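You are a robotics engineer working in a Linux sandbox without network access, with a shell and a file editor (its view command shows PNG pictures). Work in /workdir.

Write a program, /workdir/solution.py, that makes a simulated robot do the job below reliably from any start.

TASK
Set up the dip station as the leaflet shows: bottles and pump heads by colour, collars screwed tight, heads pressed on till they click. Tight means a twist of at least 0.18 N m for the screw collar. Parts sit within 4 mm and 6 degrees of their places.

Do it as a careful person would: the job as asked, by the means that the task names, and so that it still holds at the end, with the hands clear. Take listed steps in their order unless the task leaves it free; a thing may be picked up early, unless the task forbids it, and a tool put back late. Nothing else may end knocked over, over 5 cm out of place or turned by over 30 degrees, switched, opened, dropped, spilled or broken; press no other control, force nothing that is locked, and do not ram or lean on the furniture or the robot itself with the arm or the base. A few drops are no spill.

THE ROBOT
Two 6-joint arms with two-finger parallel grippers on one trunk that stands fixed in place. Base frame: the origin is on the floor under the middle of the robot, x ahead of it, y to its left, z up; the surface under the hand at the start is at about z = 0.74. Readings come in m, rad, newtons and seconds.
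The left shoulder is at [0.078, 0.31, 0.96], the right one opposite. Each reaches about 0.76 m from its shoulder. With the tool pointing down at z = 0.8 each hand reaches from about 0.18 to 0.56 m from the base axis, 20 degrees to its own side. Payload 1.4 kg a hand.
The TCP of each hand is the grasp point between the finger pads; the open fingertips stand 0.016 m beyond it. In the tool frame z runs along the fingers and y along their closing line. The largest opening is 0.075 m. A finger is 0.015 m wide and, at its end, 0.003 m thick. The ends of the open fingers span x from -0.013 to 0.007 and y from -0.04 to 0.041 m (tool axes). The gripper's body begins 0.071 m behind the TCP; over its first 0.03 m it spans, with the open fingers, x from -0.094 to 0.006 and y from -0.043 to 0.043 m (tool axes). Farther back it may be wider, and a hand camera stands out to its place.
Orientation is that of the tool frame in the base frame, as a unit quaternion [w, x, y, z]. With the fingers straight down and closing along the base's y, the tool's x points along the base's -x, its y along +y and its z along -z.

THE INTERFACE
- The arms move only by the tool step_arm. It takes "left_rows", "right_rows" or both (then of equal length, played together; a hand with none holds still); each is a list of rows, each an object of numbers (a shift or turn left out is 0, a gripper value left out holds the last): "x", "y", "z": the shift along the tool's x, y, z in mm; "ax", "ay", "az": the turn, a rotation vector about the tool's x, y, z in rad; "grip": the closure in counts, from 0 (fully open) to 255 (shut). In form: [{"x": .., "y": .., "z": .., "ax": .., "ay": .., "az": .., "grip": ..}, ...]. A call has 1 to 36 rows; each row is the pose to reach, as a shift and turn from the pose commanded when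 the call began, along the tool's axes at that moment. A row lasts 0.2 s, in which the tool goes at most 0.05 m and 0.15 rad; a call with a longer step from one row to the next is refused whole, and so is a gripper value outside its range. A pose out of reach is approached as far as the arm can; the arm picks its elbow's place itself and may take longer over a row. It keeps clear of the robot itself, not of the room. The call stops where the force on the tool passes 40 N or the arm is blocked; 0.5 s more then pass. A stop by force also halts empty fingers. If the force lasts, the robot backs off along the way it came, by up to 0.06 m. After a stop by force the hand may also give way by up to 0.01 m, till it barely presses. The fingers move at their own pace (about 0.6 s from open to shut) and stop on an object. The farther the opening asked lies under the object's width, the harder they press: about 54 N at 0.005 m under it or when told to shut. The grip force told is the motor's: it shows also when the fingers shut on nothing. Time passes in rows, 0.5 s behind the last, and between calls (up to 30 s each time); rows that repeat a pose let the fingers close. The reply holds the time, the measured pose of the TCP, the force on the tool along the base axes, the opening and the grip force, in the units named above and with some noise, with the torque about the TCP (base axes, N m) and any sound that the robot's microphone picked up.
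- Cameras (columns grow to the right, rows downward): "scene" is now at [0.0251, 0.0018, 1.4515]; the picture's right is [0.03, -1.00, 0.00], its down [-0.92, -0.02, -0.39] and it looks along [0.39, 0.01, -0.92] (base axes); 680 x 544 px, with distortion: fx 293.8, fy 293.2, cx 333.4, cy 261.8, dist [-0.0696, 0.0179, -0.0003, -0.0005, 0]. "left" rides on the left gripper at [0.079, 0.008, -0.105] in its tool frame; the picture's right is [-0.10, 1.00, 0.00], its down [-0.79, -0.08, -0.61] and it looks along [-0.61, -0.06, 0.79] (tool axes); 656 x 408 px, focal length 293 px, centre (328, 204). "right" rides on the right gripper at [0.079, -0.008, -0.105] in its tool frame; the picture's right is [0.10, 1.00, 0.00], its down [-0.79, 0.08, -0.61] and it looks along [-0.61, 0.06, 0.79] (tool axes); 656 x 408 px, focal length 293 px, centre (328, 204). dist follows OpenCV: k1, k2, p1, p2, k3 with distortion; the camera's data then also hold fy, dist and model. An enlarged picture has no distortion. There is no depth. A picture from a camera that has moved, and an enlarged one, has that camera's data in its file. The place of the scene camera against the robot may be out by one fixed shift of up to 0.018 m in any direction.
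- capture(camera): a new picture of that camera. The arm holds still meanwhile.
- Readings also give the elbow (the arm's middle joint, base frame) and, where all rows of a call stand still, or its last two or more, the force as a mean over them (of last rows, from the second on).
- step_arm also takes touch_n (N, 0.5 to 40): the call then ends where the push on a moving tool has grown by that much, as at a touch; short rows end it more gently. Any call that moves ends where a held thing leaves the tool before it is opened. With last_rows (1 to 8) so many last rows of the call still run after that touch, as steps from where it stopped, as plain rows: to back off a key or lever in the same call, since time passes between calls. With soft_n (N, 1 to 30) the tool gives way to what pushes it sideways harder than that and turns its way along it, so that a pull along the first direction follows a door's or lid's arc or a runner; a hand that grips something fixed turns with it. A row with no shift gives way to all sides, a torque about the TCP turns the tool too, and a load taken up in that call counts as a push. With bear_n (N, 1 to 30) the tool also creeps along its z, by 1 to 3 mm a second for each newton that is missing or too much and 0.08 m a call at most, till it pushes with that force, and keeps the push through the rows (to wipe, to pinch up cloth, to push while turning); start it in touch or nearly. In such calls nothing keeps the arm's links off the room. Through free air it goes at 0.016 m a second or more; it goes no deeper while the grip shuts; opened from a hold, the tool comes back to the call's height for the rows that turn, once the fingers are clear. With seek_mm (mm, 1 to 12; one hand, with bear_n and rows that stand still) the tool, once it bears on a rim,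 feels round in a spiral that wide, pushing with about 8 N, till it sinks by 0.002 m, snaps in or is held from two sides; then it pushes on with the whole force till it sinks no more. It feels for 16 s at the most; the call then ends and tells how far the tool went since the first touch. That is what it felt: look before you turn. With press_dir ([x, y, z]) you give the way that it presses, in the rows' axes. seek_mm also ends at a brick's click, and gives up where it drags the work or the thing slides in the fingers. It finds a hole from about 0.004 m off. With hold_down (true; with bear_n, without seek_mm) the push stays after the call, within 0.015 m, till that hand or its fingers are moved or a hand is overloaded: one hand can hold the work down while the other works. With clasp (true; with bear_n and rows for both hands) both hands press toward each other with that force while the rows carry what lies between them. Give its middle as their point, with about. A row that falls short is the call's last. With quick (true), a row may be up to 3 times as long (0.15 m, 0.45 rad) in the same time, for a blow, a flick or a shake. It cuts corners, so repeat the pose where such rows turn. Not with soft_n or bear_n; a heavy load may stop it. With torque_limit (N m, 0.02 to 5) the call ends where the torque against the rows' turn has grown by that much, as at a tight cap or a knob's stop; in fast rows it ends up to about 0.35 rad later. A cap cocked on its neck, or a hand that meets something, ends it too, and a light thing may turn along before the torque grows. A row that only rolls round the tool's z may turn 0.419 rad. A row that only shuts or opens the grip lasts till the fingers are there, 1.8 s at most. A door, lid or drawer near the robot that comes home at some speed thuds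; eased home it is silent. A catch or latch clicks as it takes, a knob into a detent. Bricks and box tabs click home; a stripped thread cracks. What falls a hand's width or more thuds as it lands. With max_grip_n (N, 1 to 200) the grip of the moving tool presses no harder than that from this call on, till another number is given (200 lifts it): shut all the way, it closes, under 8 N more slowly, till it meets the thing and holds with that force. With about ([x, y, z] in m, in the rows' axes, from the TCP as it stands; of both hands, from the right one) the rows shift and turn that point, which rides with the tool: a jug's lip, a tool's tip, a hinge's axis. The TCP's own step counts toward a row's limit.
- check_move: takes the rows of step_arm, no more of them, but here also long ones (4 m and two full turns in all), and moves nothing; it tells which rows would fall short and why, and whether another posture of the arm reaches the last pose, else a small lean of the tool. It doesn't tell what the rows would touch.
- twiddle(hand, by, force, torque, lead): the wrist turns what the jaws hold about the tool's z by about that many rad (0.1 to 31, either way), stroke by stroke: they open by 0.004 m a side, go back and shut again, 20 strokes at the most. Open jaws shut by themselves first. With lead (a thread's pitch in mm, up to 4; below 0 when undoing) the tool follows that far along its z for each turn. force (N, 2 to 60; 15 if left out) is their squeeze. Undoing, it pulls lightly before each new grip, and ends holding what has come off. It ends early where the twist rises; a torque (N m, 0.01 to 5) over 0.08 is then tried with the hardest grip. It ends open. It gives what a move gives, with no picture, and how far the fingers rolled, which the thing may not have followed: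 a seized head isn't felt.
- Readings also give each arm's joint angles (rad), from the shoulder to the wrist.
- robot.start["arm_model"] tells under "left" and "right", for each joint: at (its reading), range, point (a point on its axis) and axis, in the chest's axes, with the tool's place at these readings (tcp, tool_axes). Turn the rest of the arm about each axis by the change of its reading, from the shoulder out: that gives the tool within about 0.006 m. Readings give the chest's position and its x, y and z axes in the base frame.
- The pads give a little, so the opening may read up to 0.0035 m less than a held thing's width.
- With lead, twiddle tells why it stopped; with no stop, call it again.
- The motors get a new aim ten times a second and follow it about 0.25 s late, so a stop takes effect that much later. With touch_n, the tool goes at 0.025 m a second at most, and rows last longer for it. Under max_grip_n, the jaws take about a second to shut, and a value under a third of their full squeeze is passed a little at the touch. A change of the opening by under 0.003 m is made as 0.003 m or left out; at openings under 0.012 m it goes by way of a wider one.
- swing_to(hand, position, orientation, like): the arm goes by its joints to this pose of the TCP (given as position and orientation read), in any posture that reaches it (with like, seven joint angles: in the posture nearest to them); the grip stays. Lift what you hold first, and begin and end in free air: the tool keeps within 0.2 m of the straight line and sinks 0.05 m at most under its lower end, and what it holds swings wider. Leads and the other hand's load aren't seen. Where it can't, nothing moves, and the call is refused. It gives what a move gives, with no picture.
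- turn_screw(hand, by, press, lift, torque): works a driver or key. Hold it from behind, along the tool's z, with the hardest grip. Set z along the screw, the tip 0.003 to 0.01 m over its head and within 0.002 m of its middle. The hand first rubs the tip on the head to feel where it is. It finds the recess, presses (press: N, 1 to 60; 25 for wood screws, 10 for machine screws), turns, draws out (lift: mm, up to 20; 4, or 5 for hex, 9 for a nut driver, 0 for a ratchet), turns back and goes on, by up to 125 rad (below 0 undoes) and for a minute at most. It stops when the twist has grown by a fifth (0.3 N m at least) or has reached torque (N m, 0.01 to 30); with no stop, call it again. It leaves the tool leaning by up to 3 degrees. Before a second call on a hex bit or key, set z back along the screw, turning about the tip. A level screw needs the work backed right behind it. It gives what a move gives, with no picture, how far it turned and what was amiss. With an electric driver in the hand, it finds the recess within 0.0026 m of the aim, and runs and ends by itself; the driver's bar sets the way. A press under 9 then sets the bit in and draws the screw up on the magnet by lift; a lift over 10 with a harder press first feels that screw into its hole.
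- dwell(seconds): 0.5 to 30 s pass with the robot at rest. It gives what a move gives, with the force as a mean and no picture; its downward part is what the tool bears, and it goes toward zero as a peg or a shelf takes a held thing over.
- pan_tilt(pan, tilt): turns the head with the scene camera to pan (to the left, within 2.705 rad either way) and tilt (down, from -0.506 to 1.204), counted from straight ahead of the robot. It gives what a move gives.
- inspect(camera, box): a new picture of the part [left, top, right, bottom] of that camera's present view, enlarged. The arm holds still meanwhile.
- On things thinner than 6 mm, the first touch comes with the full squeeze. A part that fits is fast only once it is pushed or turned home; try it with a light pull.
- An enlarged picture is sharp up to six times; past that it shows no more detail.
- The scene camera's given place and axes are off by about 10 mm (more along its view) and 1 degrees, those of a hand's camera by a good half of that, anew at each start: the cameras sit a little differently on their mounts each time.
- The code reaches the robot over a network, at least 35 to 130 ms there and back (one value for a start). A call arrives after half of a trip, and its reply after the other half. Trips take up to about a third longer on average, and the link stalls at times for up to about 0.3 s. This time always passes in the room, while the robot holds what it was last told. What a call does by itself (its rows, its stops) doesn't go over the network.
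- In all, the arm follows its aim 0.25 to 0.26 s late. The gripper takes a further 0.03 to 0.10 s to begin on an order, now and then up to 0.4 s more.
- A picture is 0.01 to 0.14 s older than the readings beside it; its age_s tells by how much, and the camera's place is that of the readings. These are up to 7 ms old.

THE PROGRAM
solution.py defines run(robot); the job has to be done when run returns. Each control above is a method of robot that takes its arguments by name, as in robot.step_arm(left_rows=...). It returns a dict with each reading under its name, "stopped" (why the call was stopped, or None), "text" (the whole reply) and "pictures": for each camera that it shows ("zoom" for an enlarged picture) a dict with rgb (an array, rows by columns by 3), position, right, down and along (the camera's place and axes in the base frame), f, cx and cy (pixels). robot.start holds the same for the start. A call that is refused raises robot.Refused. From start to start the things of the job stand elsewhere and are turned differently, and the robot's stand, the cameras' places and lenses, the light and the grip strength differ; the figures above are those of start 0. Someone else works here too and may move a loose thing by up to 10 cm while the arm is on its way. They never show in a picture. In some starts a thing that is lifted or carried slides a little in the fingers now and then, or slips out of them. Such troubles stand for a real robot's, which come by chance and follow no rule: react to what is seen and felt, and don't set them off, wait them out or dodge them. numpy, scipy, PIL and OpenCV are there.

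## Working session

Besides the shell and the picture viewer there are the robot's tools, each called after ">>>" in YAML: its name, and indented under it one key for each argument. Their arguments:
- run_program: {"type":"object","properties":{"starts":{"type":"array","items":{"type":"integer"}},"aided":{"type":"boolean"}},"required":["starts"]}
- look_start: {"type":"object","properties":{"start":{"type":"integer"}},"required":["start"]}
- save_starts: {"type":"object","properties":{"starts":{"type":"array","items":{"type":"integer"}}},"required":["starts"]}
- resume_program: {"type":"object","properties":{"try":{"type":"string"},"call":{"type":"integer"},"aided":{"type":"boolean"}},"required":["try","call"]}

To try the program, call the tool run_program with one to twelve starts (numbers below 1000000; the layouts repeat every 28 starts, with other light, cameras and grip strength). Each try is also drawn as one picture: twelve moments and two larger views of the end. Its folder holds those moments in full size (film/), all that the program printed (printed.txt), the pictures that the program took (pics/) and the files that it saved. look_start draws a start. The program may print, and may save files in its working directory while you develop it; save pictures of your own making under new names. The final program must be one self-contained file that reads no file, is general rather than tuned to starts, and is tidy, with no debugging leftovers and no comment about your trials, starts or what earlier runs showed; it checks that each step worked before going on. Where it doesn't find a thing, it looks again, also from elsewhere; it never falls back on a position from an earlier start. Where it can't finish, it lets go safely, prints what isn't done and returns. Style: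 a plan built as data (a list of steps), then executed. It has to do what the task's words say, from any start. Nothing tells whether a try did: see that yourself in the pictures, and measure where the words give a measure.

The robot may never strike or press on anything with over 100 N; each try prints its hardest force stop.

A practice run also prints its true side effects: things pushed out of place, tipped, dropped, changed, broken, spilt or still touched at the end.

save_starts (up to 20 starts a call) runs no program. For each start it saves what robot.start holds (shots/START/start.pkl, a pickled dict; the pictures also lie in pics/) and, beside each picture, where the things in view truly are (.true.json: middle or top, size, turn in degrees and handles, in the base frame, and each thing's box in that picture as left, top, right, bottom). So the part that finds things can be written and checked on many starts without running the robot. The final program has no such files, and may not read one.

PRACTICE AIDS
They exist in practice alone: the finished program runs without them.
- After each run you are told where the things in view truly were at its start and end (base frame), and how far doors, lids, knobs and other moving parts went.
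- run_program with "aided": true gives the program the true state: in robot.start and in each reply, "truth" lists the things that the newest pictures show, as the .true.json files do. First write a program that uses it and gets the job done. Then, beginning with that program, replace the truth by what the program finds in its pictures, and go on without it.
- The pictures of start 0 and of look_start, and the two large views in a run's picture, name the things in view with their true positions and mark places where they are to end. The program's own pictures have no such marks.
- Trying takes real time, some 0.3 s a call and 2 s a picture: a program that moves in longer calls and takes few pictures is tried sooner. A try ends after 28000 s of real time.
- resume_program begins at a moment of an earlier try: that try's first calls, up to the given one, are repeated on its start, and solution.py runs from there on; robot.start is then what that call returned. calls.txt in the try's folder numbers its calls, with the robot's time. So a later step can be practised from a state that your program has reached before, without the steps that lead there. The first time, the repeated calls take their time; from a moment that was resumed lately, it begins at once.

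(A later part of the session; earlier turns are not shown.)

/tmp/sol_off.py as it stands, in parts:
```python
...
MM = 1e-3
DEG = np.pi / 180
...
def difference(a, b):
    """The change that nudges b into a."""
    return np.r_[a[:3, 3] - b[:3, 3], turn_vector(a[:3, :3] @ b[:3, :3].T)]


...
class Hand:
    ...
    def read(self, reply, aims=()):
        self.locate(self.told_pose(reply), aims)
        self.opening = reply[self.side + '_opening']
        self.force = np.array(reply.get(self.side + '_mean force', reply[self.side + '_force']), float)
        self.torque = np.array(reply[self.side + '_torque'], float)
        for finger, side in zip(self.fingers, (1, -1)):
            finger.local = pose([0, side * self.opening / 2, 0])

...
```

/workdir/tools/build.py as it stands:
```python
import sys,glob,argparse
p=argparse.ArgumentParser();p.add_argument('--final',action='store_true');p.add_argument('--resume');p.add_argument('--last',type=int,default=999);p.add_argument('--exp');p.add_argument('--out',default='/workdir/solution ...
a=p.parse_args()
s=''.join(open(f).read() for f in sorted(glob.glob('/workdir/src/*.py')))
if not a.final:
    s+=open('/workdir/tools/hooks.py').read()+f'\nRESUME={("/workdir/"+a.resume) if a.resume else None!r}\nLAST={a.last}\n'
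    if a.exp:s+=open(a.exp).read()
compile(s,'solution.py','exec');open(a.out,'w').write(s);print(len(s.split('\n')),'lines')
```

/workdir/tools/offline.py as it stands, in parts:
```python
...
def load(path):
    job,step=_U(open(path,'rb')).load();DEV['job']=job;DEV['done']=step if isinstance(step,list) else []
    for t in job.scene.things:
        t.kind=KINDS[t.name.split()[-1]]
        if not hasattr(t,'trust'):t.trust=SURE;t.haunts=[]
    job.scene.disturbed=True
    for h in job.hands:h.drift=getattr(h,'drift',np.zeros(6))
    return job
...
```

View /tmp/m.jpg

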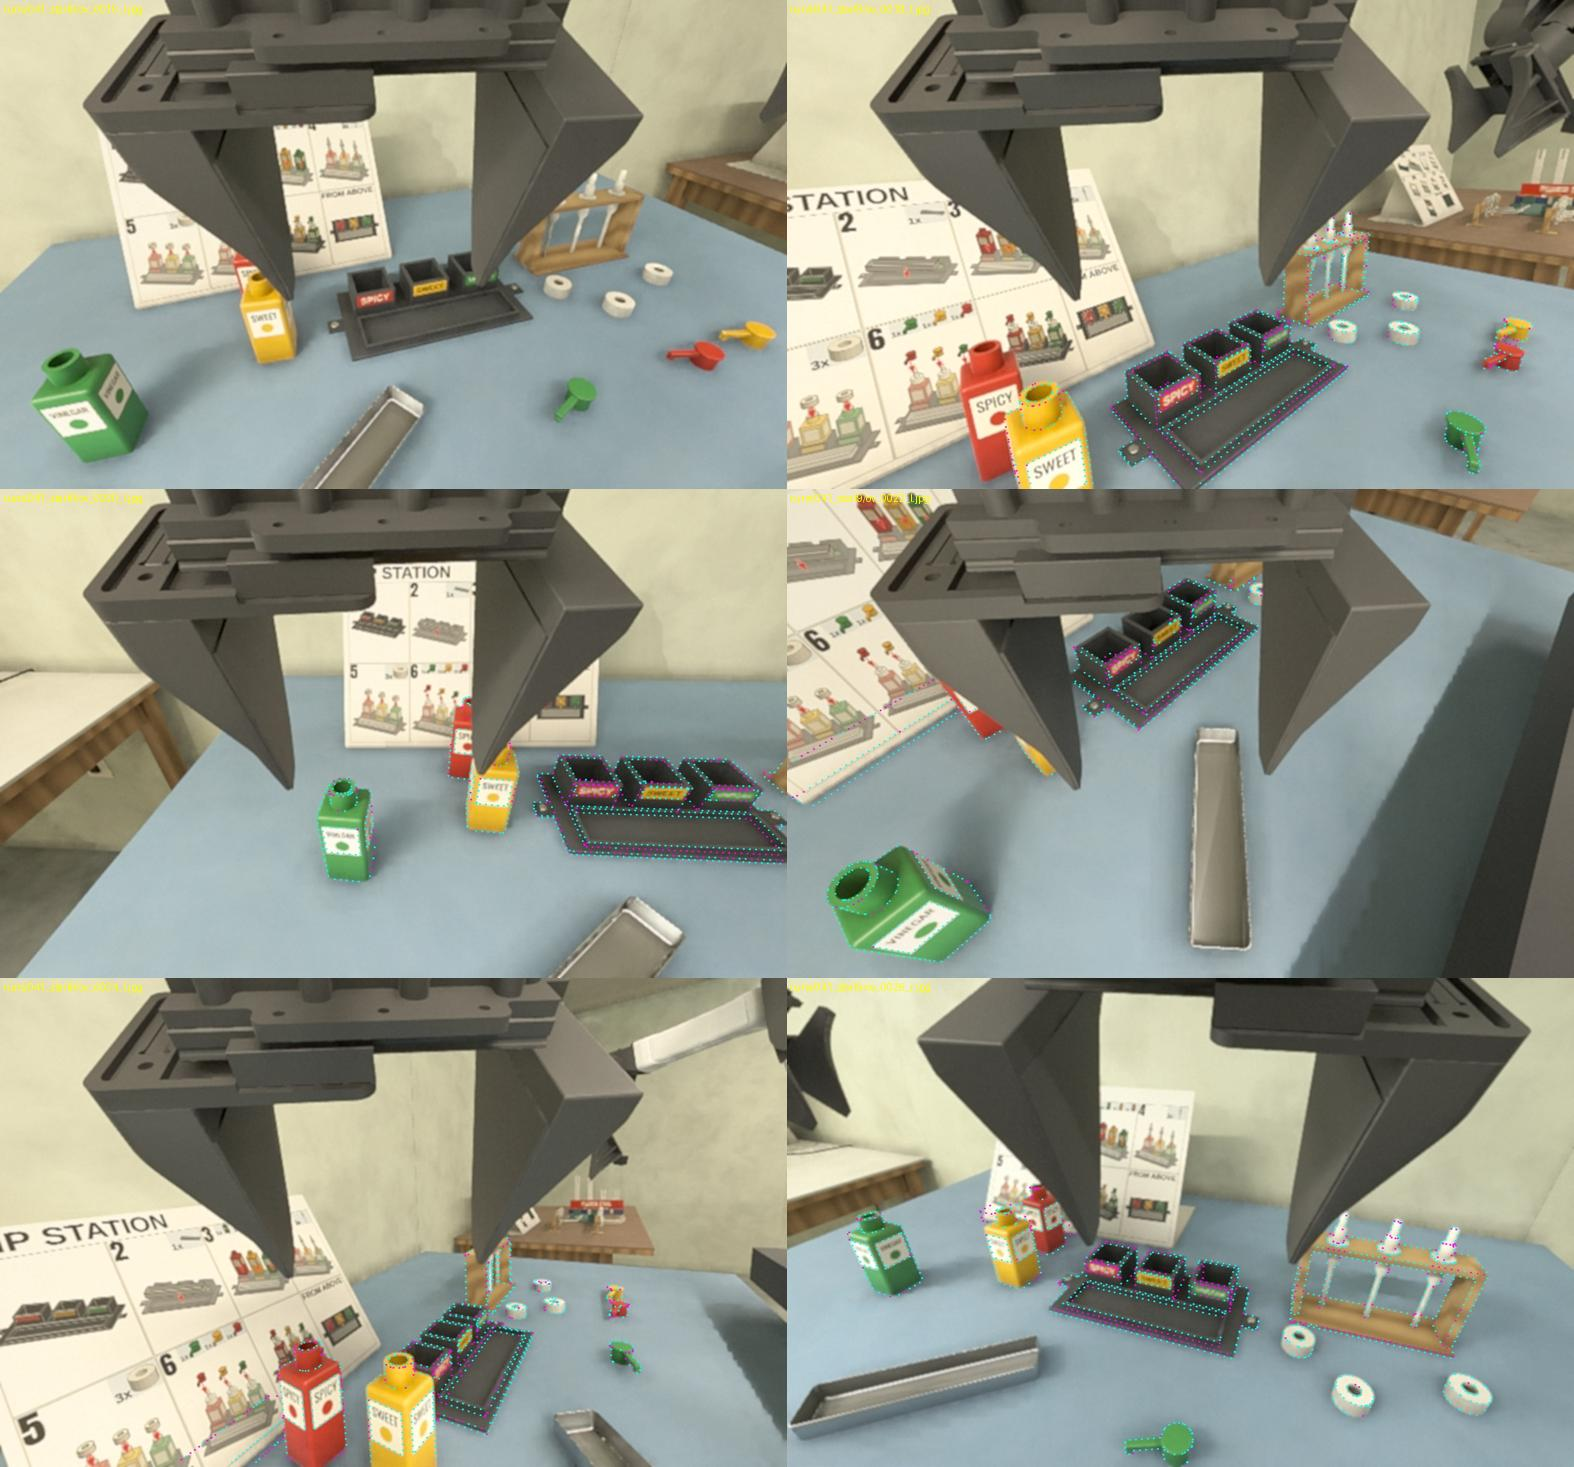

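```bash
cd /workdir && grep -n "left the tool\|slipped\|slid in\|thud" runs/0[2-4]*/log.txt | cut -c1-190; echo; for d in runs/041_start{2,3,8}; do echo == $d; grep -B4 -A7 "slipped" $d/log.txt | cut -c1-170; done | head -90
```

```text
runs/024_start3/log.txt:46:[628 981s]    robot: right  ['heard: thud', 'stops so far: 1, the hardest at 48 N']
runs/026_start7/log.txt:32:[47 74s]    robot: right stopped in row 13 (right hand): the held thing left the tool; the commanded pose is now the measured one 
runs/026_start7/log.txt:33:[47 74s] TROUBLE the right hand was stopped on its way: stopped in row 13 (right hand): the held thing left the tool; the commanded pose is now the measured one
runs/026_start7/log.txt:49:<run_path>.Trouble: the right hand was stopped on its way: stopped in row 13 (right hand): the held thing left the tool; the commanded pose is now the measured one
runs/037_start0/log.txt:288:[338 496s]    robot: left stopped in row 5 (left hand): the held thing left the tool; the commanded pose is now the measured one 
runs/037_start0/log.txt:289:[338 496s] TROUBLE the collar slipped out of the fingers
runs/037_start0/log.txt:1183:[1350 1874s]    robot: right stopped in row 16 (right hand): the held thing left the tool; the commanded pose is now the measured one 
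runs/037_start0/log.txt:1184:[1350 1874s] TROUBLE in recovery the collar slipped out of the fingers
runs/037_start3/log.txt:181:[222 334s]    robot: right stopped in row 26 (right hand): the held thing left the tool; the commanded pose is now the measured one 
runs/037_start3/log.txt:182:[222 334s] TROUBLE the pump slipped out of the fingers
runs/037_start7/log.txt:66:[84 130s]    robot: left stopped in row 7 (left hand): the held thing left the tool; the commanded pose is now the measured one 
runs/037_start7/log.txt:67:[84 130s] TROUBLE the yellow bottle slipped out of the fingers
runs/037_start7/log.txt:187:[235 356s]    robot: left stopped in row 13 (left hand): the held thing left the tool; the commanded pose is now the measured one 
runs/037_start7/log.txt:188:[235 356s] TROUBLE the yellow bottle slipped out of the fingers
runs/041_start2/log.txt:142:[143 224s]    robot: left stopped in row 6 (left hand): the held thing left the tool; the commanded pose is now the measured one 
runs/041_start2/log.txt:143:[143 224s] TROUBLE the red bottle slipped out of the fingers
runs/041_start3/log.txt:177:[175 309s]    robot: left stopped in row 12 (left hand): the held thing left the tool; the commanded pose is now the measured one 
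runs/041_start3/log.txt:178:[175 309s] TROUBLE the green bottle slipped out of the fingers
runs/041_start8/log.txt:108:[122 189s]    robot: left stopped in row 7 (left hand): the held thing left the tool; the commanded pose is now the measured one 
runs/041_start8/log.txt:109:[122 189s] TROUBLE the red bottle slipped out of the fingers
runs/041_start8/log.txt:404:[476 772s]    robot: right stopped in row 15 (right hand): the held thing left the tool; the commanded pose is now the measured one 
runs/041_start8/log.txt:405:[476 772s] TROUBLE the collar slipped out of the fingers

== runs/041_start2
[141 222s]   look right  0.80 829 [ 0.7 -0.5 -0.2 -0.  -0.1 -0. ]  0.1s
[142 222s]   look left  0.80 609 [-0.8  0.3  0.4 -0.1  0.   0.1]  0.3s
[142 222s]   confirm red bottle True 0.74 227 w0.73 m0.90  moved [ 3.2 -0.2  0.2  0.3 -0.8  0. ] err [0.7 0.8 1. ] yaw -0.1 tilt 1
[143 224s]    robot: left stopped in row 6 (left hand): the held thing left the tool; the commanded pose is now the measured one 
[143 224s] TROUBLE the red bottle slipped out of the fingers
[148 230s] STEP 6 put the right bottle into its pocket
[149 230s]   look left  0.79 561 [-0.3  0.2 -0.  -0.2  0.1 -0. ]  0.2s
[150 230s]   look right  0.79 824 [ 0.9 -0.4  0.3 -0.  -0.1 -0.1]  0.1s
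[150 230s]   found red bottle 0.77 46 w0.75 m0.82 g0.86 s1.00 [-70.1 315.5   0.3  -0.   -0.   75.9] err [-1.1 -1.5  0.3] yaw -1.1 tilt 0 1.0s
[150 230s] HOP green bottle left lean 60 True [626.1 -85.9 745.6] tilt 0>0
[152 236s]   look left  0.85 277 [-1.  -0.  -1.1 -0.2 -0.  -0. ]  0.2s
[152 236s]   confirm green bottle True 0.97 227 w0.97 m0.92  moved [-0.   0.   0.   0.  -0.  -0.1] err [-0.6  2.2  0.2] yaw -0.1 tilt 0
== runs/041_start3
[173 304s]   look right  0.78 873 [ 0.5  0.1 -0.1 -0.  -0.1 -0. ]  0.2s
[174 304s]   look left  0.91 203 [-1.3  0.8 -1.4 -0.1  0.3 -0.1]  0.1s
[174 304s]   confirm green bottle True 0.76 189 w0.73 m0.88  moved [ 4.6 -0.3  1.5 -0.  -1.5  0. ] err [3.  3.1 2.5] yaw 0.3 tilt 2
[175 309s]    robot: left stopped in row 12 (left hand): the held thing left the tool; the commanded pose is now the measured one 
[175 309s] TROUBLE the green bottle slipped out of the fingers
[180 315s] STEP 6 put the right bottle into its pocket
[181 315s]   look left  0.88 351 [ 0.2 -0.5 -0.5 -0.1 -0.1  0. ] ['station'] 0.1s
[182 315s]   look right  0.78 873 [ 0.4 -0.1  0.7 -0.1 -0.1  0. ]  0.2s
[182 315s]   found green bottle 0.88 64 w0.75 m0.82 g0.95 s1.00 [-140.3  257.5   25.  -126.6    1.2  126.2] err [-0.2  0.   0.8] yaw 37.2 tilt 90 1.1s
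[184 321s]   look left  0.82 993 [-0.8 -1.  -0.5 -0.2  0.1  0.1]  0.2s
[184 321s] HOP green bottle left lean 80 False [443.1 -43.1 764.2] tilt 89>90
[186 327s]   look left  0.80 560 [-0.6  0.1 -0.7 -0.2 -0.2 -0.1]  0.3s
== runs/041_start8
[118 184s]   gripped 45.6 [ 0.8 -0.   0.2  0.  -0.1 -0. ] [-1.1 -0.3  2. ]
[120 186s]   look right  0.78 750 [-0.7 -0.1 -0.  -0.1  0.1 -0.1]  0.3s
[121 186s]   confirm red bottle True 0.71 244 w0.66 m0.86  moved [ 4.4 -0.5  1.7 -0.2 -1.5  0.2] err [3.7 1.1 5. ] yaw 0.1 tilt 2
[122 189s]    robot: left stopped in row 7 (left hand): the held thing left the tool; the commanded pose is now the measured one 
[122 189s] TROUBLE the red bottle slipped out of the fingers
[127 195s] STEP 6 put the right bottle into its pocket
[128 195s]   look left  0.00 0 [ 0.8 -0.3  0.7 -0.  -0.   0. ]  0.1s
[129 195s]   look right  0.78 755 [-0.7  0.1  0.5  0.  -0.  -0. ]  0.3s
[129 195s]   found red bottle 0.77 47 w0.70 m0.83 g0.83 s0.87 [   9.5  182.9   24.7  126.6    1.7 -126.7] err [-0.5 -1.5  0.8] yaw -39.7 tilt 90 1.1s
[129 195s] HOP green bottle left lean 60 True [ 607.  -109.7  745.6] tilt 0>0
[131 199s]   look right  0.79 970 [-1.  -0.1 -0.1 -0.   0.2  0.1]  0.3s
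[133 203s]   confirm green bottle True 0.98 247 w0.98 m0.92  moved [ 0.  -0.1  0.   0.  -0.  -0. ] err [0.1 2.  0.7] yaw -0.5 tilt 0
--
[474 767s]   look left  0.67 521 [ 0.3  0.2 -0.6  0.   0.  -0.1]  0.2s
[475 767s]   look right  0.87 537 [ 0.6  0.2  2.2 -0.  -0.1 -0. ]  0.2s
[475 767s]   confirm collar True 0.80 74 w0.71 m0.96  moved [ 0.3 -0.1 -0.2  0.   0.1  0. ] err [-0.  -0.4  0.3] yaw 2.5 tilt 0
[476 772s]    robot: right stopped in row 15 (right hand): the held thing left the tool; the commanded pose is now the measured one 
[476 772s] TROUBLE the collar slipped out of the fingers
[481 778s] STEP 12 screw a collar onto the right bottle
[482 778s]   look left  0.68 509 [ 0.  -0.1 -0.8  0.   0.  -0.1]  0.2s
[482 778s]   found collar 0.95 19 w0.92 m0.97 g0.97 s0.99 [-123.1 -206.6    0.3    0.    -0.     2.6] err [-0.1 -1.6  0.4] yaw -3.4 tilt 0 0.5s
[482 778s] HOP collar right lean 40 True [ 608.3 -110.5  862.1] tilt 0>0
[484 781s]   look left  0.73 570 [ 0.3  0.2 -0.5 -0.1 -0.1  0.1]  0.3s
[486 783s]   look right  0.85 1117 [ 0.6 -0.4  0.2  0.1 -0.1  0.2]  0.3s
[486 783s]   confirm collar True 0.94 79 w0.90 m1.00  moved [-0. -0. -0. -0. -0. -0.] err [ 0.1 -0.3  0.3] yaw 0.6 tilt 0
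```

```bash
cd /workdir && awk -F'[][ ]' '$2>=745 && $2<=900' runs/041_start0/log.txt | grep -v " look " | cut -c1-190 | head -70
```

```text
[747 1190s]     before release [(-91.0, 1), (-61.0, 1), (-73.0, 1)]
[747 1190s]   stroke 13 [-0.15, 0.19, 0.04] [-5.2 -2.5  0.4] [  0.   -0.  109.9]
[749 1191s]     after release [(-91.0, 0), (-61.0, 0), (-73.0, 0)]
[751 1192s]   confirm collar True 0.94 72 w0.88 m1.00  moved [ 0.1 -0.  -0.1 -0.1  0.2 -0. ] err [ 0.2 -0.1  0.5] yaw -2.4 tilt 0
[760 1204s]     twist [ 0.9  3.2  5.2 12.3 13.8] [0.21, -0.02, 0.62] [-0.4 -1.9  0.4]
[765 1209s]     before release [(-90.0, 2), (-60.0, 2), (-74.0, 2)]
[765 1209s]   stroke 14 [0.2, -0.2, 0.02] [ 0.2  0.8 -0.3] [  0.3  -0.1 109.9]
[767 1210s]     after release [(-90.0, 0), (-60.0, 0), (-74.0, 0)]
[770 1212s]   confirm collar True 0.84 120 w0.84 m1.00  moved [ 0.2  0.2 -0.   0.2  0.1 -0. ] err [1.3 0.1 0.5] yaw -1.4 tilt 0
[771 1212s] TIGHT [  0.5   0.1 110.   -0.1   0.2 -90.5] [(-90.0, 0), (-60.0, 0), (-74.0, 0)]
[771 1212s] STEP 13 press the head onto the middle pump
[771 1212s] HOP yellow head right lean 50 True [623.6   5.2 908.2] tilt 0>0
[775 1221s]   confirm yellow head True 0.83 86 w0.80 m0.87  moved [ 0.  -0.1  0.   0.   0.  -0.1] err [-0.1 -0.8 -0.5] yaw -0.0 tilt 0
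[778 1224s]   confirm yellow head True 0.82 113 w0.75 m0.82  moved [ 0.  -0.1  0.   0.   0.  -0.1] err [-0.1 -0.8 -0.4] yaw -0.1 tilt 0
[779 1226s]   gripped 28.6 [-0.6  0.4 -0.3  0.  -0.   0.4] [-0.5 -0.2  0.8]
[782 1228s]   confirm yellow head True 0.77 104 w0.71 m0.89  moved [ 0.5 -0.5  1.4 -0.3 -0.3  4.5] err [ 2.  -1.7 -0.1] yaw -1.5 tilt 1
[785 1234s]   confirm yellow head True 0.66 172 w0.73 m0.88  moved [-1.  -0.4  0.2  0.2 -0.1  0.7] err [ 1.3  0.6 -0.1] yaw -0.4 tilt 0
[785 1234s]   line up [ 2.  -1.6  7.8 -0.  -0.1  0.6]
[790 1240s]   confirm yellow head True 0.65 172 w0.78 m0.88  moved [-0.1 -0.1  0.2  0.2  0.   0. ] err [1.4 0.9 0.5] yaw -0.1 tilt 0
[790 1240s]   line up [ 1.1 -0.4 -1.7 -0.   0.2 -0.1]
[791 1243s]    robot: right stopped in row 5 (right hand): TOUCH 
[791 1243s]   lowered [ 4.3  0.9  9.7  0.4 -0.9 -0.3] [-3.1 -1.   0. ]
[793 1243s]   confirm yellow head True 0.62 166 w0.74 m0.88  moved [-1.5 -0.3  0.   0.  -0.1  0.2] err [-1.3  0.9  0.2] yaw -0.3 tilt 1
[793 1243s] ON [ 2.6  0.4 -1.6  0.2 -1.3 -0.3]
[796 1246s]   confirm yellow head True 0.63 167 w0.81 m0.88  moved [ 0.3  0.1  0.  -0.   0.1 -0. ] err [0.5 0.4 0.6] yaw -0.3 tilt 1
[796 1246s]   line up [ 4.3  1.1  4.7  0.4 -0.8 -0.3]
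[803 1255s]   confirm yellow head True 0.64 173 w0.82 m0.88  moved [0.1 0.  0.1 0.  0.  0. ] err [0.9 0.2 0.3] yaw 0.7 tilt 0
[803 1255s]   line up [ 0.6 -2.3 -2.9 -0.2  0.3 -0.3]
[806 1258s]   confirm yellow head True 0.64 172 w0.78 m0.89  moved [ 0.   0.  -0.  -0.1 -0.   0. ] err [1.5 0.3 1. ] yaw 0.1 tilt 0
[806 1258s]   line up [ 0.2  0.  -0.1  0.  -0.1  0.1]
[807 1261s]    robot: right stopped in row 6 (right hand): TOUCH 
[807 1261s]   lowered [ 3.3  1.1 11.7  0.5 -1.1 -0.2] [-3.1 -2.2 -0.3]
[809 1261s]   confirm yellow head True 0.61 164 w0.79 m0.88  moved [ 0.  -0.   0.1  0.   0.  -0. ] err [0.9 0.3 0.3] yaw 0.7 tilt 1
[809 1261s] ON [ 3.8  1.   0.4  0.3 -1.  -0.3]
[812 1264s]   confirm yellow head True 0.62 168 w0.80 m0.88  moved [-0.1 -0.  -0.3 -0.  -0.1  0. ] err [1.  0.6 1.3] yaw 0.7 tilt 1
[812 1264s]   line up [ 3.9  1.3  4.4  0.2 -0.9 -0.3]
[818 1272s]   confirm yellow head True 0.66 176 w0.70 m0.89  moved [ 0.  -0.   0.1  0.  -0.  -0. ] err [0.7 0.3 0.1] yaw 0.6 tilt 0
[818 1272s]   line up [ 1.5 -2.  -1.1  0.1  0.3 -0.4]
[821 1275s]   confirm yellow head True 0.62 167 w0.78 m0.88  moved [-0.  0.  0. -0. -0.  0.] err [0.8 0.2 0.1] yaw 0.4 tilt 0
[821 1275s]   line up [-0.5  1.  -2.1 -0.2  0.2  0.4]
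[822 1278s]    robot: right stopped in row 5 (right hand): TOUCH 
[822 1278s]   lowered [ 3.1  2.   9.9  0.4 -0.8 -0.2] [-0.2 -1.2  0.2]
[824 1278s]   confirm yellow head True 0.62 165 w0.74 m0.87  moved [-1.  -0.3  0.   0.  -0.1  0. ] err [-0.6 -0.1 -0.4] yaw 0.7 tilt 1
[824 1278s] ON [ 2.4  1.7 -1.2  0.3 -1.3 -0.3]
[827 1281s]   confirm yellow head True 0.62 166 w0.77 m0.88  moved [-0.1 -0.   0.1  0.   0.  -0. ] err [ 0.9  0.4 -0.1] yaw 0.7 tilt 2
[827 1281s]   line up [ 3.9  4.1  4.2  0.5 -1.3 -0.4]
[830 1284s]   confirm yellow head True 0.65 174 w0.79 m0.89  moved [-0.1 -0.   0.1  0.  -0.  -0. ] err [0.6 0.4 0.2] yaw 0.6 tilt 0
[830 1284s]   line up [ 2.3 -1.  -2.  -0.   0.2 -0.4]
[834 1288s]   confirm yellow head True 0.64 169 w0.76 m0.89  moved [-0.2 -0.  -0.1 -0.  -0.1  0. ] err [0.3 0.3 0.7] yaw 0.2 tilt 0
[834 1288s]   line up [-0.9  1.1 -1.4 -0.2 -0.1  0.2]
[838 1293s]   confirm yellow head True 0.64 173 w0.80 m0.89  moved [-0.1 -0.   0.1  0.   0.  -0. ] err [0.8 0.9 0.4] yaw 0.5 tilt 1
[838 1293s]   line up [ 2.6 -2.5 -1.7 -0.2 -0.1 -0.5]
[840 1297s]    robot: right stopped in row 6 (right hand): TOUCH 
[840 1297s]   lowered [ 3.   2.4 13.1  0.6 -1.  -0.3] [-2.3 -1.7 -0.2]
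[842 1297s]   confirm yellow head True 0.61 165 w0.70 m0.88  moved [-0.3 -0.1  0.1  0.  -0.1 -0. ] err [0.5 0.4 0.1] yaw -0.2 tilt 1
[842 1297s] ON [ 2.4  4.3  1.2  0.5 -0.9 -0.2]
[845 1300s]   confirm yellow head True 0.61 166 w0.71 m0.88  moved [-0.2 -0.   0.1  0.   0.  -0. ] err [ 0.8  0.7 -0.4] yaw -0.2 tilt 1
[845 1300s]   line up [ 2.7  4.5  2.8  0.5 -0.9 -0.2]
[849 1304s]   confirm yellow head True 0.67 178 w0.70 m0.89  moved [-0.1 -0.  -0.2 -0.  -0.1  0. ] err [0.2 0.6 0.5] yaw 0.7 tilt 1
[849 1304s]   line up [ 2.  -1.7 -0.5  0.  -0.3 -0.3]
[852 1307s]   confirm yellow head True 0.63 164 w0.76 m0.88  moved [-0.1 -0.   0.1  0.   0.  -0. ] err [ 0.8 -0.1  0.3] yaw 0.1 tilt 0
[852 1307s]   line up [-0.4  1.7 -1.8  0.1  0.2  0.1]
[856 1312s]   confirm yellow head True 0.63 168 w0.70 m0.88  moved [-0.1 -0.   0.1  0.  -0.  -0. ] err [-0.   0.5  0. ] yaw 0.1 tilt 0
[856 1312s]   line up [ 1.8 -1.6 -2.1  0.1 -0.   0.1]
[858 1317s]    robot: right stopped in row 6 (right hand): TOUCH 
[858 1317s]   lowered [ 3.1  2.8 12.9  0.5 -1.  -0.2] [-2.  -2.1 -1.3]
[860 1317s]   confirm yellow head True 0.61 160 w0.71 m0.88  moved [-0.2 -0.   0.1  0.  -0.  -0. ] err [0.4 0.4 0.6] yaw -0.1 tilt 1
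[860 1317s] ON [ 2.3  4.3  0.8  0.4 -0.9 -0.1]
[861 1319s] TROUBLE the yellow head doesn't click on
[864 1320s]   confirm yellow head True 0.62 166 w0.70 m0.87  moved [-0. -0.  0.  0. -0. -0.] err [0.5 0.1 0.1] yaw -0.1 tilt 1
```

```bash
cd /workdir && cat > /tmp/a.py <<'E'
exec(open('/workdir/tools/offline.py').read())
log=pickle.load(open('runs/041_start0/log.pkl','rb'))
job=load('runs/041_start0/ck_0771.pkl');h=job.hands[1]
np.set_printoptions(precision=1,suppress=True,linewidth=220)
ref=None
for l in log:
    if 783<=l['call']<=823 and l['side']=='right' and l['name']=='step_arm':
        if ref is None: ref=l; print(l['angles']/DEG, l['pose'][:3,3]/MM)
        print(l['call'],difference(l['pose'],ref['pose'])/U,'ang',(l['angles']-ref['angles'])*1e3,'aim-ang',(l['aim']-l['angles'])*1e3,l['force'],l['args'])
E
python /tmp/a.py; grep -n "HOP\|TROUBLE\|HEAD" runs/041_start0/log.txt | tail -12
```

```text
[30.2 41.6 53.4 30.4  3.4  5. ] [616.2  -0.7 939.7]
783 [0. 0. 0. 0. 0. 0.] ang [0. 0. 0. 0. 0. 0.] aim-ang [ -2.2   0.3   0.   14.3 -14.8  -8.4] [-1.8 -1.3  0.8] {}
786 [-1.3  0.8 -8.2 -0.3  0.1 -0.3] ang [  6.2   3.7  24.7 -23.7  13.5   7.3] aim-ang [  4.2   9.7   1.3 -15.2  10.1  13. ] [0.5 0.4 1. ] {}
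787 [-0.8  2.8 -7.3  0.4  0.1 -0.3] ang [  6.2   5.3  21.8 -27.9   6.9  14. ] aim-ang [  4.    8.2   4.1 -11.1  16.3   5.9] [ 0.2 -1.1  1. ] {}
788 [-0.5  1.2 -9.1 -0.2  0.3 -0.6] ang [  6.2  10.4  15.3 -18.4  15.4  13. ] aim-ang [  3.5   3.   10.5 -20.5   7.6   6.8] [ 0.6 -0.8  0.3] {}
791 [  3.3   2.7 -13.1   0.3  -0.8  -0.7] ang [  6.9  14.3  38.3 -65.1  21.1  13. ] aim-ang [  3.4   4.2 -13.7  24.8   7.1   8.3] [-3.1 -1.   0. ] {'touch_n': 3}
794 [ 1.9  3.3 -5.  -0.  -1.  -0.9] ang [  7.9  12.5   1.8 -23.8  22.1  13.7] aim-ang [ 2.1 -9.3 14.6 -6.8  5.8  7. ] [-1.4 -2.2 -0.3] {}
797 [ -1.6   3.4 -11.6  -0.4   0.1  -0.6] ang [ 12.9  11.4  22.2 -25.1  23.8  13.8] aim-ang [-0.7  4.4 -2.7 -7.3  7.7  7.9] [-2.6 -1.5  1.7] {}
798 [ 0.   3.4 -7.6 -0.   0.2 -0.3] ang [  8.1  13.7   3.  -10.5  11.3  12.1] aim-ang [  0.6   2.1  16.4 -22.3  19.8   9.3] [0.7 0.8 0.8] {}
799 [ -0.4   0.3 -10.6  -0.6  -0.1  -0.8] ang [  8.1   7.   27.4 -28.4  25.8   9.8] aim-ang [ 0.5  9.  -8.  -4.6  4.9 11.3] [-1.5 -1.6 -0.5] {}
800 [-0.1  3.7 -7.1  0.2  0.  -0.4] ang [  8.1   9.6  11.3 -19.9  10.6  13.9] aim-ang [  2.1   6.5   8.  -13.4  19.9   6.8] [-0.1 -1.   0.9] {}
801 [ -1.    0.8 -10.2  -0.4   0.2  -0.9] ang [  8.1   8.1  21.7 -20.6  23.   14.7] aim-ang [  1.    8.1  -2.4 -12.9   7.1   5.7] [-2.7 -2.7 -0.2] {}
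804 [-0.3  1.5 -7.  -0.1 -0.1 -0.6] ang [ 10.    4.1  21.2 -23.7  22.1  13.2] aim-ang [  5.5  11.3   0.7 -11.5  14.    9.2] [-0.2 -0.2 -0.8] {}
807 [  2.5   3.2 -11.2   0.4  -1.1  -0.7] ang [ 10.    8.2  41.5 -65.6  26.8  14.6] aim-ang [  4.    6.9 -13.5  22.7   8.6   7.4] [-3.1 -2.2 -0.3] {'touch_n': 3}
810 [ 2.7  3.5 -4.2  0.  -0.8 -0.8] ang [ 10.7  11.    3.8 -25.   28.8  14.9] aim-ang [  3.   -5.8  18.1 -11.7   6.2   6.8] [ 0.8  1.5 -0.1] {}
813 [ -0.8   2.6 -12.6  -0.1   0.   -0.5] ang [ 10.7  11.   26.7 -31.9  21.3  15.5] aim-ang [ 1.4  3.8 -7.  -0.1 13.   7.6] [-0.5 -0.3  1.2] {}
814 [ 0.7  2.6 -8.4 -0.2 -0.5 -0.6] ang [ 10.7   8.9  18.6 -29.4  25.8  11. ] aim-ang [-0.2  5.9  1.4 -3.3  7.8 11.6] [0.1 0.3 1.6] {}
815 [-1.3  2.9 -8.9 -0.1  0.2 -0.2] ang [  9.6   8.7  15.3 -17.1  14.2  12.1] aim-ang [ -0.3   6.1   5.1 -16.4  18.4   9.9] [ 1.3 -0.8 -0.3] {}
816 [-0.8  2.3 -9.  -0.   0.1 -0.8] ang [  9.6   8.9  16.  -18.8  21.4  19.2] aim-ang [ -0.6   6.    4.7 -15.5  10.5   2.3] [0.  0.  0.7] {}
819 [-0.3  1.1 -8.9 -0.4  0.1 -0.2] ang [ 11.5   9.8  16.  -18.4  18.1   8.2] aim-ang [  6.8   5.4   7.2 -18.6  17.4  14.9] [-0.1 -0.5  0.2] {}
822 [  2.3   4.  -13.    0.3  -0.9  -0.7] ang [ 11.5  13.1  38.2 -65.6  27.3  14.9] aim-ang [  3.6   5.3 -12.3  22.7   5.3   3.2] [-0.2 -1.2  0.2] {'touch_n': 3}
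373:[432 710s] HOP collar right lean 40 True [622.6 -80.9 862.1] tilt 0>0
461:[564 916s] HOP collar right lean 40 True [622.4   4.4 862.2] tilt 0>0
583:[771 1212s] HOP yellow head right lean 50 True [623.6   5.2 908.2] tilt 0>0
687:[861 1319s] TROUBLE the yellow head doesn't click on
700:[876 1339s] HOP red head left lean 50 True [621.9  90.1 908.2] tilt 0>0
739:[916 1393s] HEAD [  0.   -0.2 -10.    0.2  -0.    0. ]
741:[916 1393s] HOP green head right lean 40 True [623.6 -79.7 908.2] tilt 0>0
775:[950 1443s] HEAD [ -0.1   0.2 -10.    1.    2.5  -0.1]
777:[950 1443s] HOP yellow head left lean 50 True [623.5   5.  908.2] tilt 0>0
885:[1049 1563s] TROUBLE the yellow head doesn't click on
898:[1064 1582s] HOP yellow head left lean 50 True [623.4   5.  908.2] tilt 0>0
931:[1098 1623s] HEAD [-0.4 -0.2 -9.9 -0.1  1.3 -0.7]
```

```bash
cd /workdir && for d in runs/041_start{0,2,3,5,8}; do echo == $d; awk '/STEP 1[345]/{on=1} on' $d/log.txt | grep "HOP\|line up\| ON \|HEAD\|snap" | awk '/line up/{l=$0;next} /HOP/{print;next} / ON /{sub(/.*line up/,"",l); a=$0; sub(/.*ON/,"ON",a); printf "   %s -> %s\n", l, a; l="";next} /snap/{print "   SNAP";next}' | sed 's/  */ /g' | cut -c1-110; done
```

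```text
== runs/041_start0
[771 1212s] HOP yellow head right lean 50 True [623.6 5.2 908.2] tilt 0>0
 [ 1.1 -0.4 -1.7 -0. 0.2 -0.1] -> ON [ 2.6 0.4 -1.6 0.2 -1.3 -0.3]
 [ 0.2 0. -0.1 0. -0.1 0.1] -> ON [ 3.8 1. 0.4 0.3 -1. -0.3]
 [-0.5 1. -2.1 -0.2 0.2 0.4] -> ON [ 2.4 1.7 -1.2 0.3 -1.3 -0.3]
 [ 2.6 -2.5 -1.7 -0.2 -0.1 -0.5] -> ON [ 2.4 4.3 1.2 0.5 -0.9 -0.2]
 [ 1.8 -1.6 -2.1 0.1 -0. 0.1] -> ON [ 2.3 4.3 0.8 0.4 -0.9 -0.1]
[876 1339s] HOP red head left lean 50 True [621.9 90.1 908.2] tilt 0>0
 [-0.4 0.2 0.3 -0.2 0.3 -0.2] -> ON [ 0.8 0.5 -1.7 -0.7 -0.7 0.4]
 SNAP
[916 1393s] HOP green head right lean 40 True [623.6 -79.7 908.2] tilt 0>0
 [ 0.8 -0.8 0.5 -0.3 -0.2 0.1] -> ON [ 0.3 -0.1 -2.9 -0.2 -0. -0.2]
 SNAP
[950 1443s] HOP yellow head left lean 50 True [623.5 5. 908.2] tilt 0>0
 [ 0.2 -0.5 -1.9 -0.3 0.1 -0.2] -> ON [ 3.5 0.3 -1.5 -0.4 -0.9 0.1]
 [-0.3 -1. 0.7 -0.3 0.1 0. ] -> ON [ 4.3 -1.3 1.4 -0.8 -1.1 -0.3]
 [-1.2 -2.3 -0.5 0. -0. -0.1] -> ON [ 5.7 1.5 3.3 -0.6 -1.2 0. ]
 [ 1.2 2.5 0.9 -0.2 0. -0.1] -> ON [ 2.7 -0.2 -0.2 -0.2 -0.8 -0. ]
 [-0.8 -2.9 -1.6 0.1 0.2 -0.5] -> ON [ 6.2 -0.5 2.8 -0.5 -1.5 0.2]
[1064 1582s] HOP yellow head left lean 50 True [623.4 5. 908.2] tilt 0>0
 [-0.1 0.1 -3.4 0. 0.3 -0.1] -> ON [ 2.2 -0.7 -0.9 -0.2 -0.5 -0.2]
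 SNAP
== runs/041_start2
[775 1213s] HOP yellow head right lean 20 False [440. 60. 740.] tilt 0>0
[796 1253s] HOP yellow head left lean 50 True [627.1 0.7 908.3] tilt 0>0
 [-0.9 -0.9 -0.5 -0.1 0.3 0.1] -> ON [ 2.2 -0.5 -1.7 -0.5 -0.7 0.1]
 SNAP
[830 1298s] HOP red head left lean 50 True [626.1 85.3 908.3] tilt 0>0
 [-0.8 0.3 -0.2 0.1 0.2 0. ] -> ON [ 1.4 0.8 -2.5 -0.3 -0.8 0.4]
 SNAP
[867 1348s] HOP green head right lean 40 True [628.7 -83.4 908.2] tilt 0>0
 [-0.6 0.8 -3.2 -0.1 0.5 0. ] -> ON [ 2.7 2.1 1.6 0.5 -0.4 -0.1]
 [ 0.7 0.7 -0.6 -0.5 0.1 0.1] -> ON [ 0.7 0.5 -1.2 -0.2 -0.2 -0. ]
 SNAP
== runs/041_start3
[785 1317s] HOP yellow head right lean 50 True [612.1 -20.8 908.3] tilt 0>0
 [ 1.7 -2.5 0.6 0.1 -0.2 0. ] -> ON [ 2.7 4.5 0.9 0.4 -0.9 0.1]
 [ 0.7 -1.7 -0. 0.1 0.1 0. ] -> ON [ 1.5 0.7 -1.4 0. -0.7 -0.2]
 SNAP
[845 1396s] HOP red head left lean 50 True [615.2 64.1 908.3] tilt 0>0
 [ 0.3 -0.5 -1.3 -0.3 0.3 -0.3] -> ON [ 1.7 -0.2 -1.5 -0.6 -0.4 -0. ]
 SNAP
[880 1449s] HOP green head right lean 40 True [ 608.2 -105.5 908.3] tilt 0>0
 [ 1.2 0.5 -1. -0.3 -0.3 0. ] -> ON [ 1.5 0.7 2.5 -0.3 -0.4 0. ]
 -> ON [ 0.6 0.5 -1.7 -0.2 -0.6 -0.1]
 SNAP
== runs/041_start5
[756 1179s] HOP yellow head left lean 50 True [608.6 -12.3 908.3] tilt 0>0
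 [ 0.3 -0.4 -0.1 -0.1 0.1 0. ] -> ON [ 4.3 -1.7 0.5 -0.6 -0.9 -0.1]
 [-0.6 -1. -2.2 -0.1 0.4 -0.3] -> ON [ 1.3 -0.7 -1.5 -0.1 -0.4 -0. ]
 SNAP
[808 1246s] HOP red head left lean 50 True [609.2 72.6 908.3] tilt 0>0
 [-0.6 -0.7 -1.1 -0.2 -0. 0.2] -> ON [ 0.7 -0.5 -1.1 -0.4 -0.3 0.3]
 SNAP
[840 1290s] HOP green head right lean 40 True [606.4 -97.1 908.3] tilt 0>0
 [ 0.7 -0.2 -1.4 -0.2 0. -0.2] -> ON [ 1.7 -0.3 -1.7 -0.1 -0.5 -0.5]
 SNAP
== runs/041_start8
[780 1259s] HOP yellow head right lean 50 True [612.7 -23.7 908.2] tilt 0>0
 [ 0.5 -0.9 -0.9 -0.4 0.1 0.1] -> ON [ 0.6 -0.3 -1.1 -0.2 -0. -0.2]
 SNAP
[818 1322s] HOP red head left lean 40 True [616.3 60.4 908.3] tilt 0>0
[824 1337s] HOP green head right lean 40 True [ 609.1 -109.1 908.3] tilt 0>0
 [-0. -0. -2.4 -0. 0.3 -0.2] -> ON [ 0.1 0. -2.3 -0.1 0. -0.3]
 SNAP
```

```bash
cd /workdir && cat > /tmp/a.py <<'E'
import pickle,numpy as np
np.set_printoptions(precision=0,suppress=True,linewidth=220)
for r,c in (('037_start0',338),('037_start0',1350),('037_start3',222),('037_start7',84),('037_start7',235),('041_start2',143),('041_start3',175),('041_start8',122),('041_start8',476)):
    try: log=pickle.load(open(f'runs/{r}/log.pkl','rb'))
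    except Exception as e: print(r,e); continue
    l=[x for x in log if x['call']==c][0]; p=[x for x in log if x['call']<c and x['side']==l['side']][-1]
    print(r,c,l['side'],p['pose'][:3,3]*1e3,'->',l['pose'][:3,3]*1e3)
E
python /tmp/a.py; grep -A6 "slipped" runs/037_start0/log.txt runs/037_start3/log.txt | grep -v " look " | cut -c1-200; cat shots/0/pics/*left.true.json | head -c 1500; ls shots/0 shots/0/pics
```

```text
037_start0 338 left [433.  65. 757.] -> [433.  65. 787.]
037_start0 1350 right [611. -92. 945.] -> [ 427. -129.  779.]
037_start3 222 right [ 603.   63. 1000.] -> [603.  63. 925.]
037_start7 84 left [556. 206. 836.] -> [568. 140. 876.]
037_start7 235 left [398. 257. 793.] -> [433. 200. 833.]
041_start2 143 left [537. 301. 840.] -> [557. 265. 885.]
041_start3 175 left [511. 395. 840.] -> [534. 192. 901.]
041_start8 122 left [689. 174. 837.] -> [663. 130. 884.]
041_start8 476 right [ 533. -417.  787.] -> [ 454. -180.  801.]
runs/037_start0/log.txt:[338 496s] TROUBLE the collar slipped out of the fingers
runs/037_start0/log.txt-[343 502s] STEP 11 screw a collar onto the middle bottle
runs/037_start0/log.txt-[345 505s]   found collar 1.00 53 w1.00 m0.99 g0.96 s1.00 [-172.9   59.5    0.2   -0.    -0.1   -0. ] err [-0.9  0.5  0.2] yaw 5.0 tilt 0 0.6s
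runs/037_start0/log.txt-[345 505s] HOP collar right lean 40 True [619.   -3.3 862.2] tilt 0>0
--
runs/037_start0/log.txt:[1350 1874s] TROUBLE in recovery the collar slipped out of the fingers
runs/037_start0/log.txt-[1355 1880s] STEP 16 take the hands clear
runs/037_start0/log.txt-[1357 1883s] LEFT ['screw a collar onto the right bottle', 'press the head onto the middle pump', 'press the head onto the left pump', 'press the head onto the right pump', 'ta
runs/037_start0/log.txt-[1357 1883s] END
--
runs/037_start3/log.txt:[222 334s] TROUBLE the pump slipped out of the fingers
runs/037_start3/log.txt-[227 340s] STEP 8 put a pump into the middle bottle
runs/037_start3/log.txt-[233 351s]   found pump 0.57 35 w0.36 m0.94 g0.88 s0.99 [ 96.4 283.8   3.7  63.9  66.6 -69.7] err [ 99.4 122.6 -84.1] yaw 7.3 tilt 0 0.9s
runs/037_start3/log.txt-[233 351s] HOP pump right lean 70 True [607.5 -18.5 758.2] tilt 0>0
{"time_s": 0.0, "things": [{"name": "drip pan", "centre": [0.38, 0.172, 0.752], "size": [0.22, 0.05, 0.024], "yaw": -61.0, "tilt": 0, "foot_top_z": [0.74, 0.764], "box": [94, 101, 221, 205]}, {"name": "red dip bottle", "centre": [0.68, 0.226, 0.801], "size": [0.048, 0.048, 0.122], "yaw": -93.0, "tilt": 0, "foot_top_z": [0.74, 0.862]}, {"name": "pump", "centre": [0.628, -0.24, 0.826], "size": [0.026, 0.026, 0.152], "yaw": -90.0, "tilt": 0, "foot_top_z": [0.75, 0.902]}, {"name": "yellow dip bottle", "centre": [0.525, 0.213, 0.801], "size": [0.048, 0.048, 0.122], "yaw": -97.0, "tilt": 0, "foot_top_z": [0.74, 0.862], "box": [186, 215, 213, 242]}, {"name": "pump", "centre": [0.628, -0.3, 0.826], "size": [0.026, 0.026, 0.152], "yaw": -90.0, "tilt": 0, "foot_top_z": [0.75, 0.902]}, {"name": "green dip bottle", "centre": [0.627, 0.407, 0.801], "size": [0.048, 0.048, 0.122], "yaw": -46.0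, "tilt": 0, "foot_top_z": [0.74, 0.862], "box": [311, 249, 349, 321]}, {"name": "pump", "centre": [0.628, -0.36, 0.826], "size": [0.026, 0.026, 0.152], "yaw": -90.0, "tilt": 0, "foot_top_z": [0.75, 0.902]}, {"name": "screw collar", "centre": [0.56, -0.216, 0.749], "size": [0.038, 0.036, 0.018], "yaw": -94.0, "tilt": 0, "foot_top_z": [0.74, 0.758], "box": [0, 243, 22, 263]}, {"name": "red pump head", "centre": [0.343, -0.15, 0.752], "size": [0.03, 0.063, 0.024], "yaw": 172.0, "tilt": 0, "foot_top_z": [0.74, 0.764]}, {"name": "screw collar", "centre": [0.484, -0.251, 0.749], "size": [0.038, 0.036, 0.018shots/0:
pics
start.pkl

shots/0/pics:
000_left.json
000_left.png
000_left.true.json
000_right.json
000_right.png
000_right.true.json
000_scene.json
000_scene.png
000_scene.true.json
```

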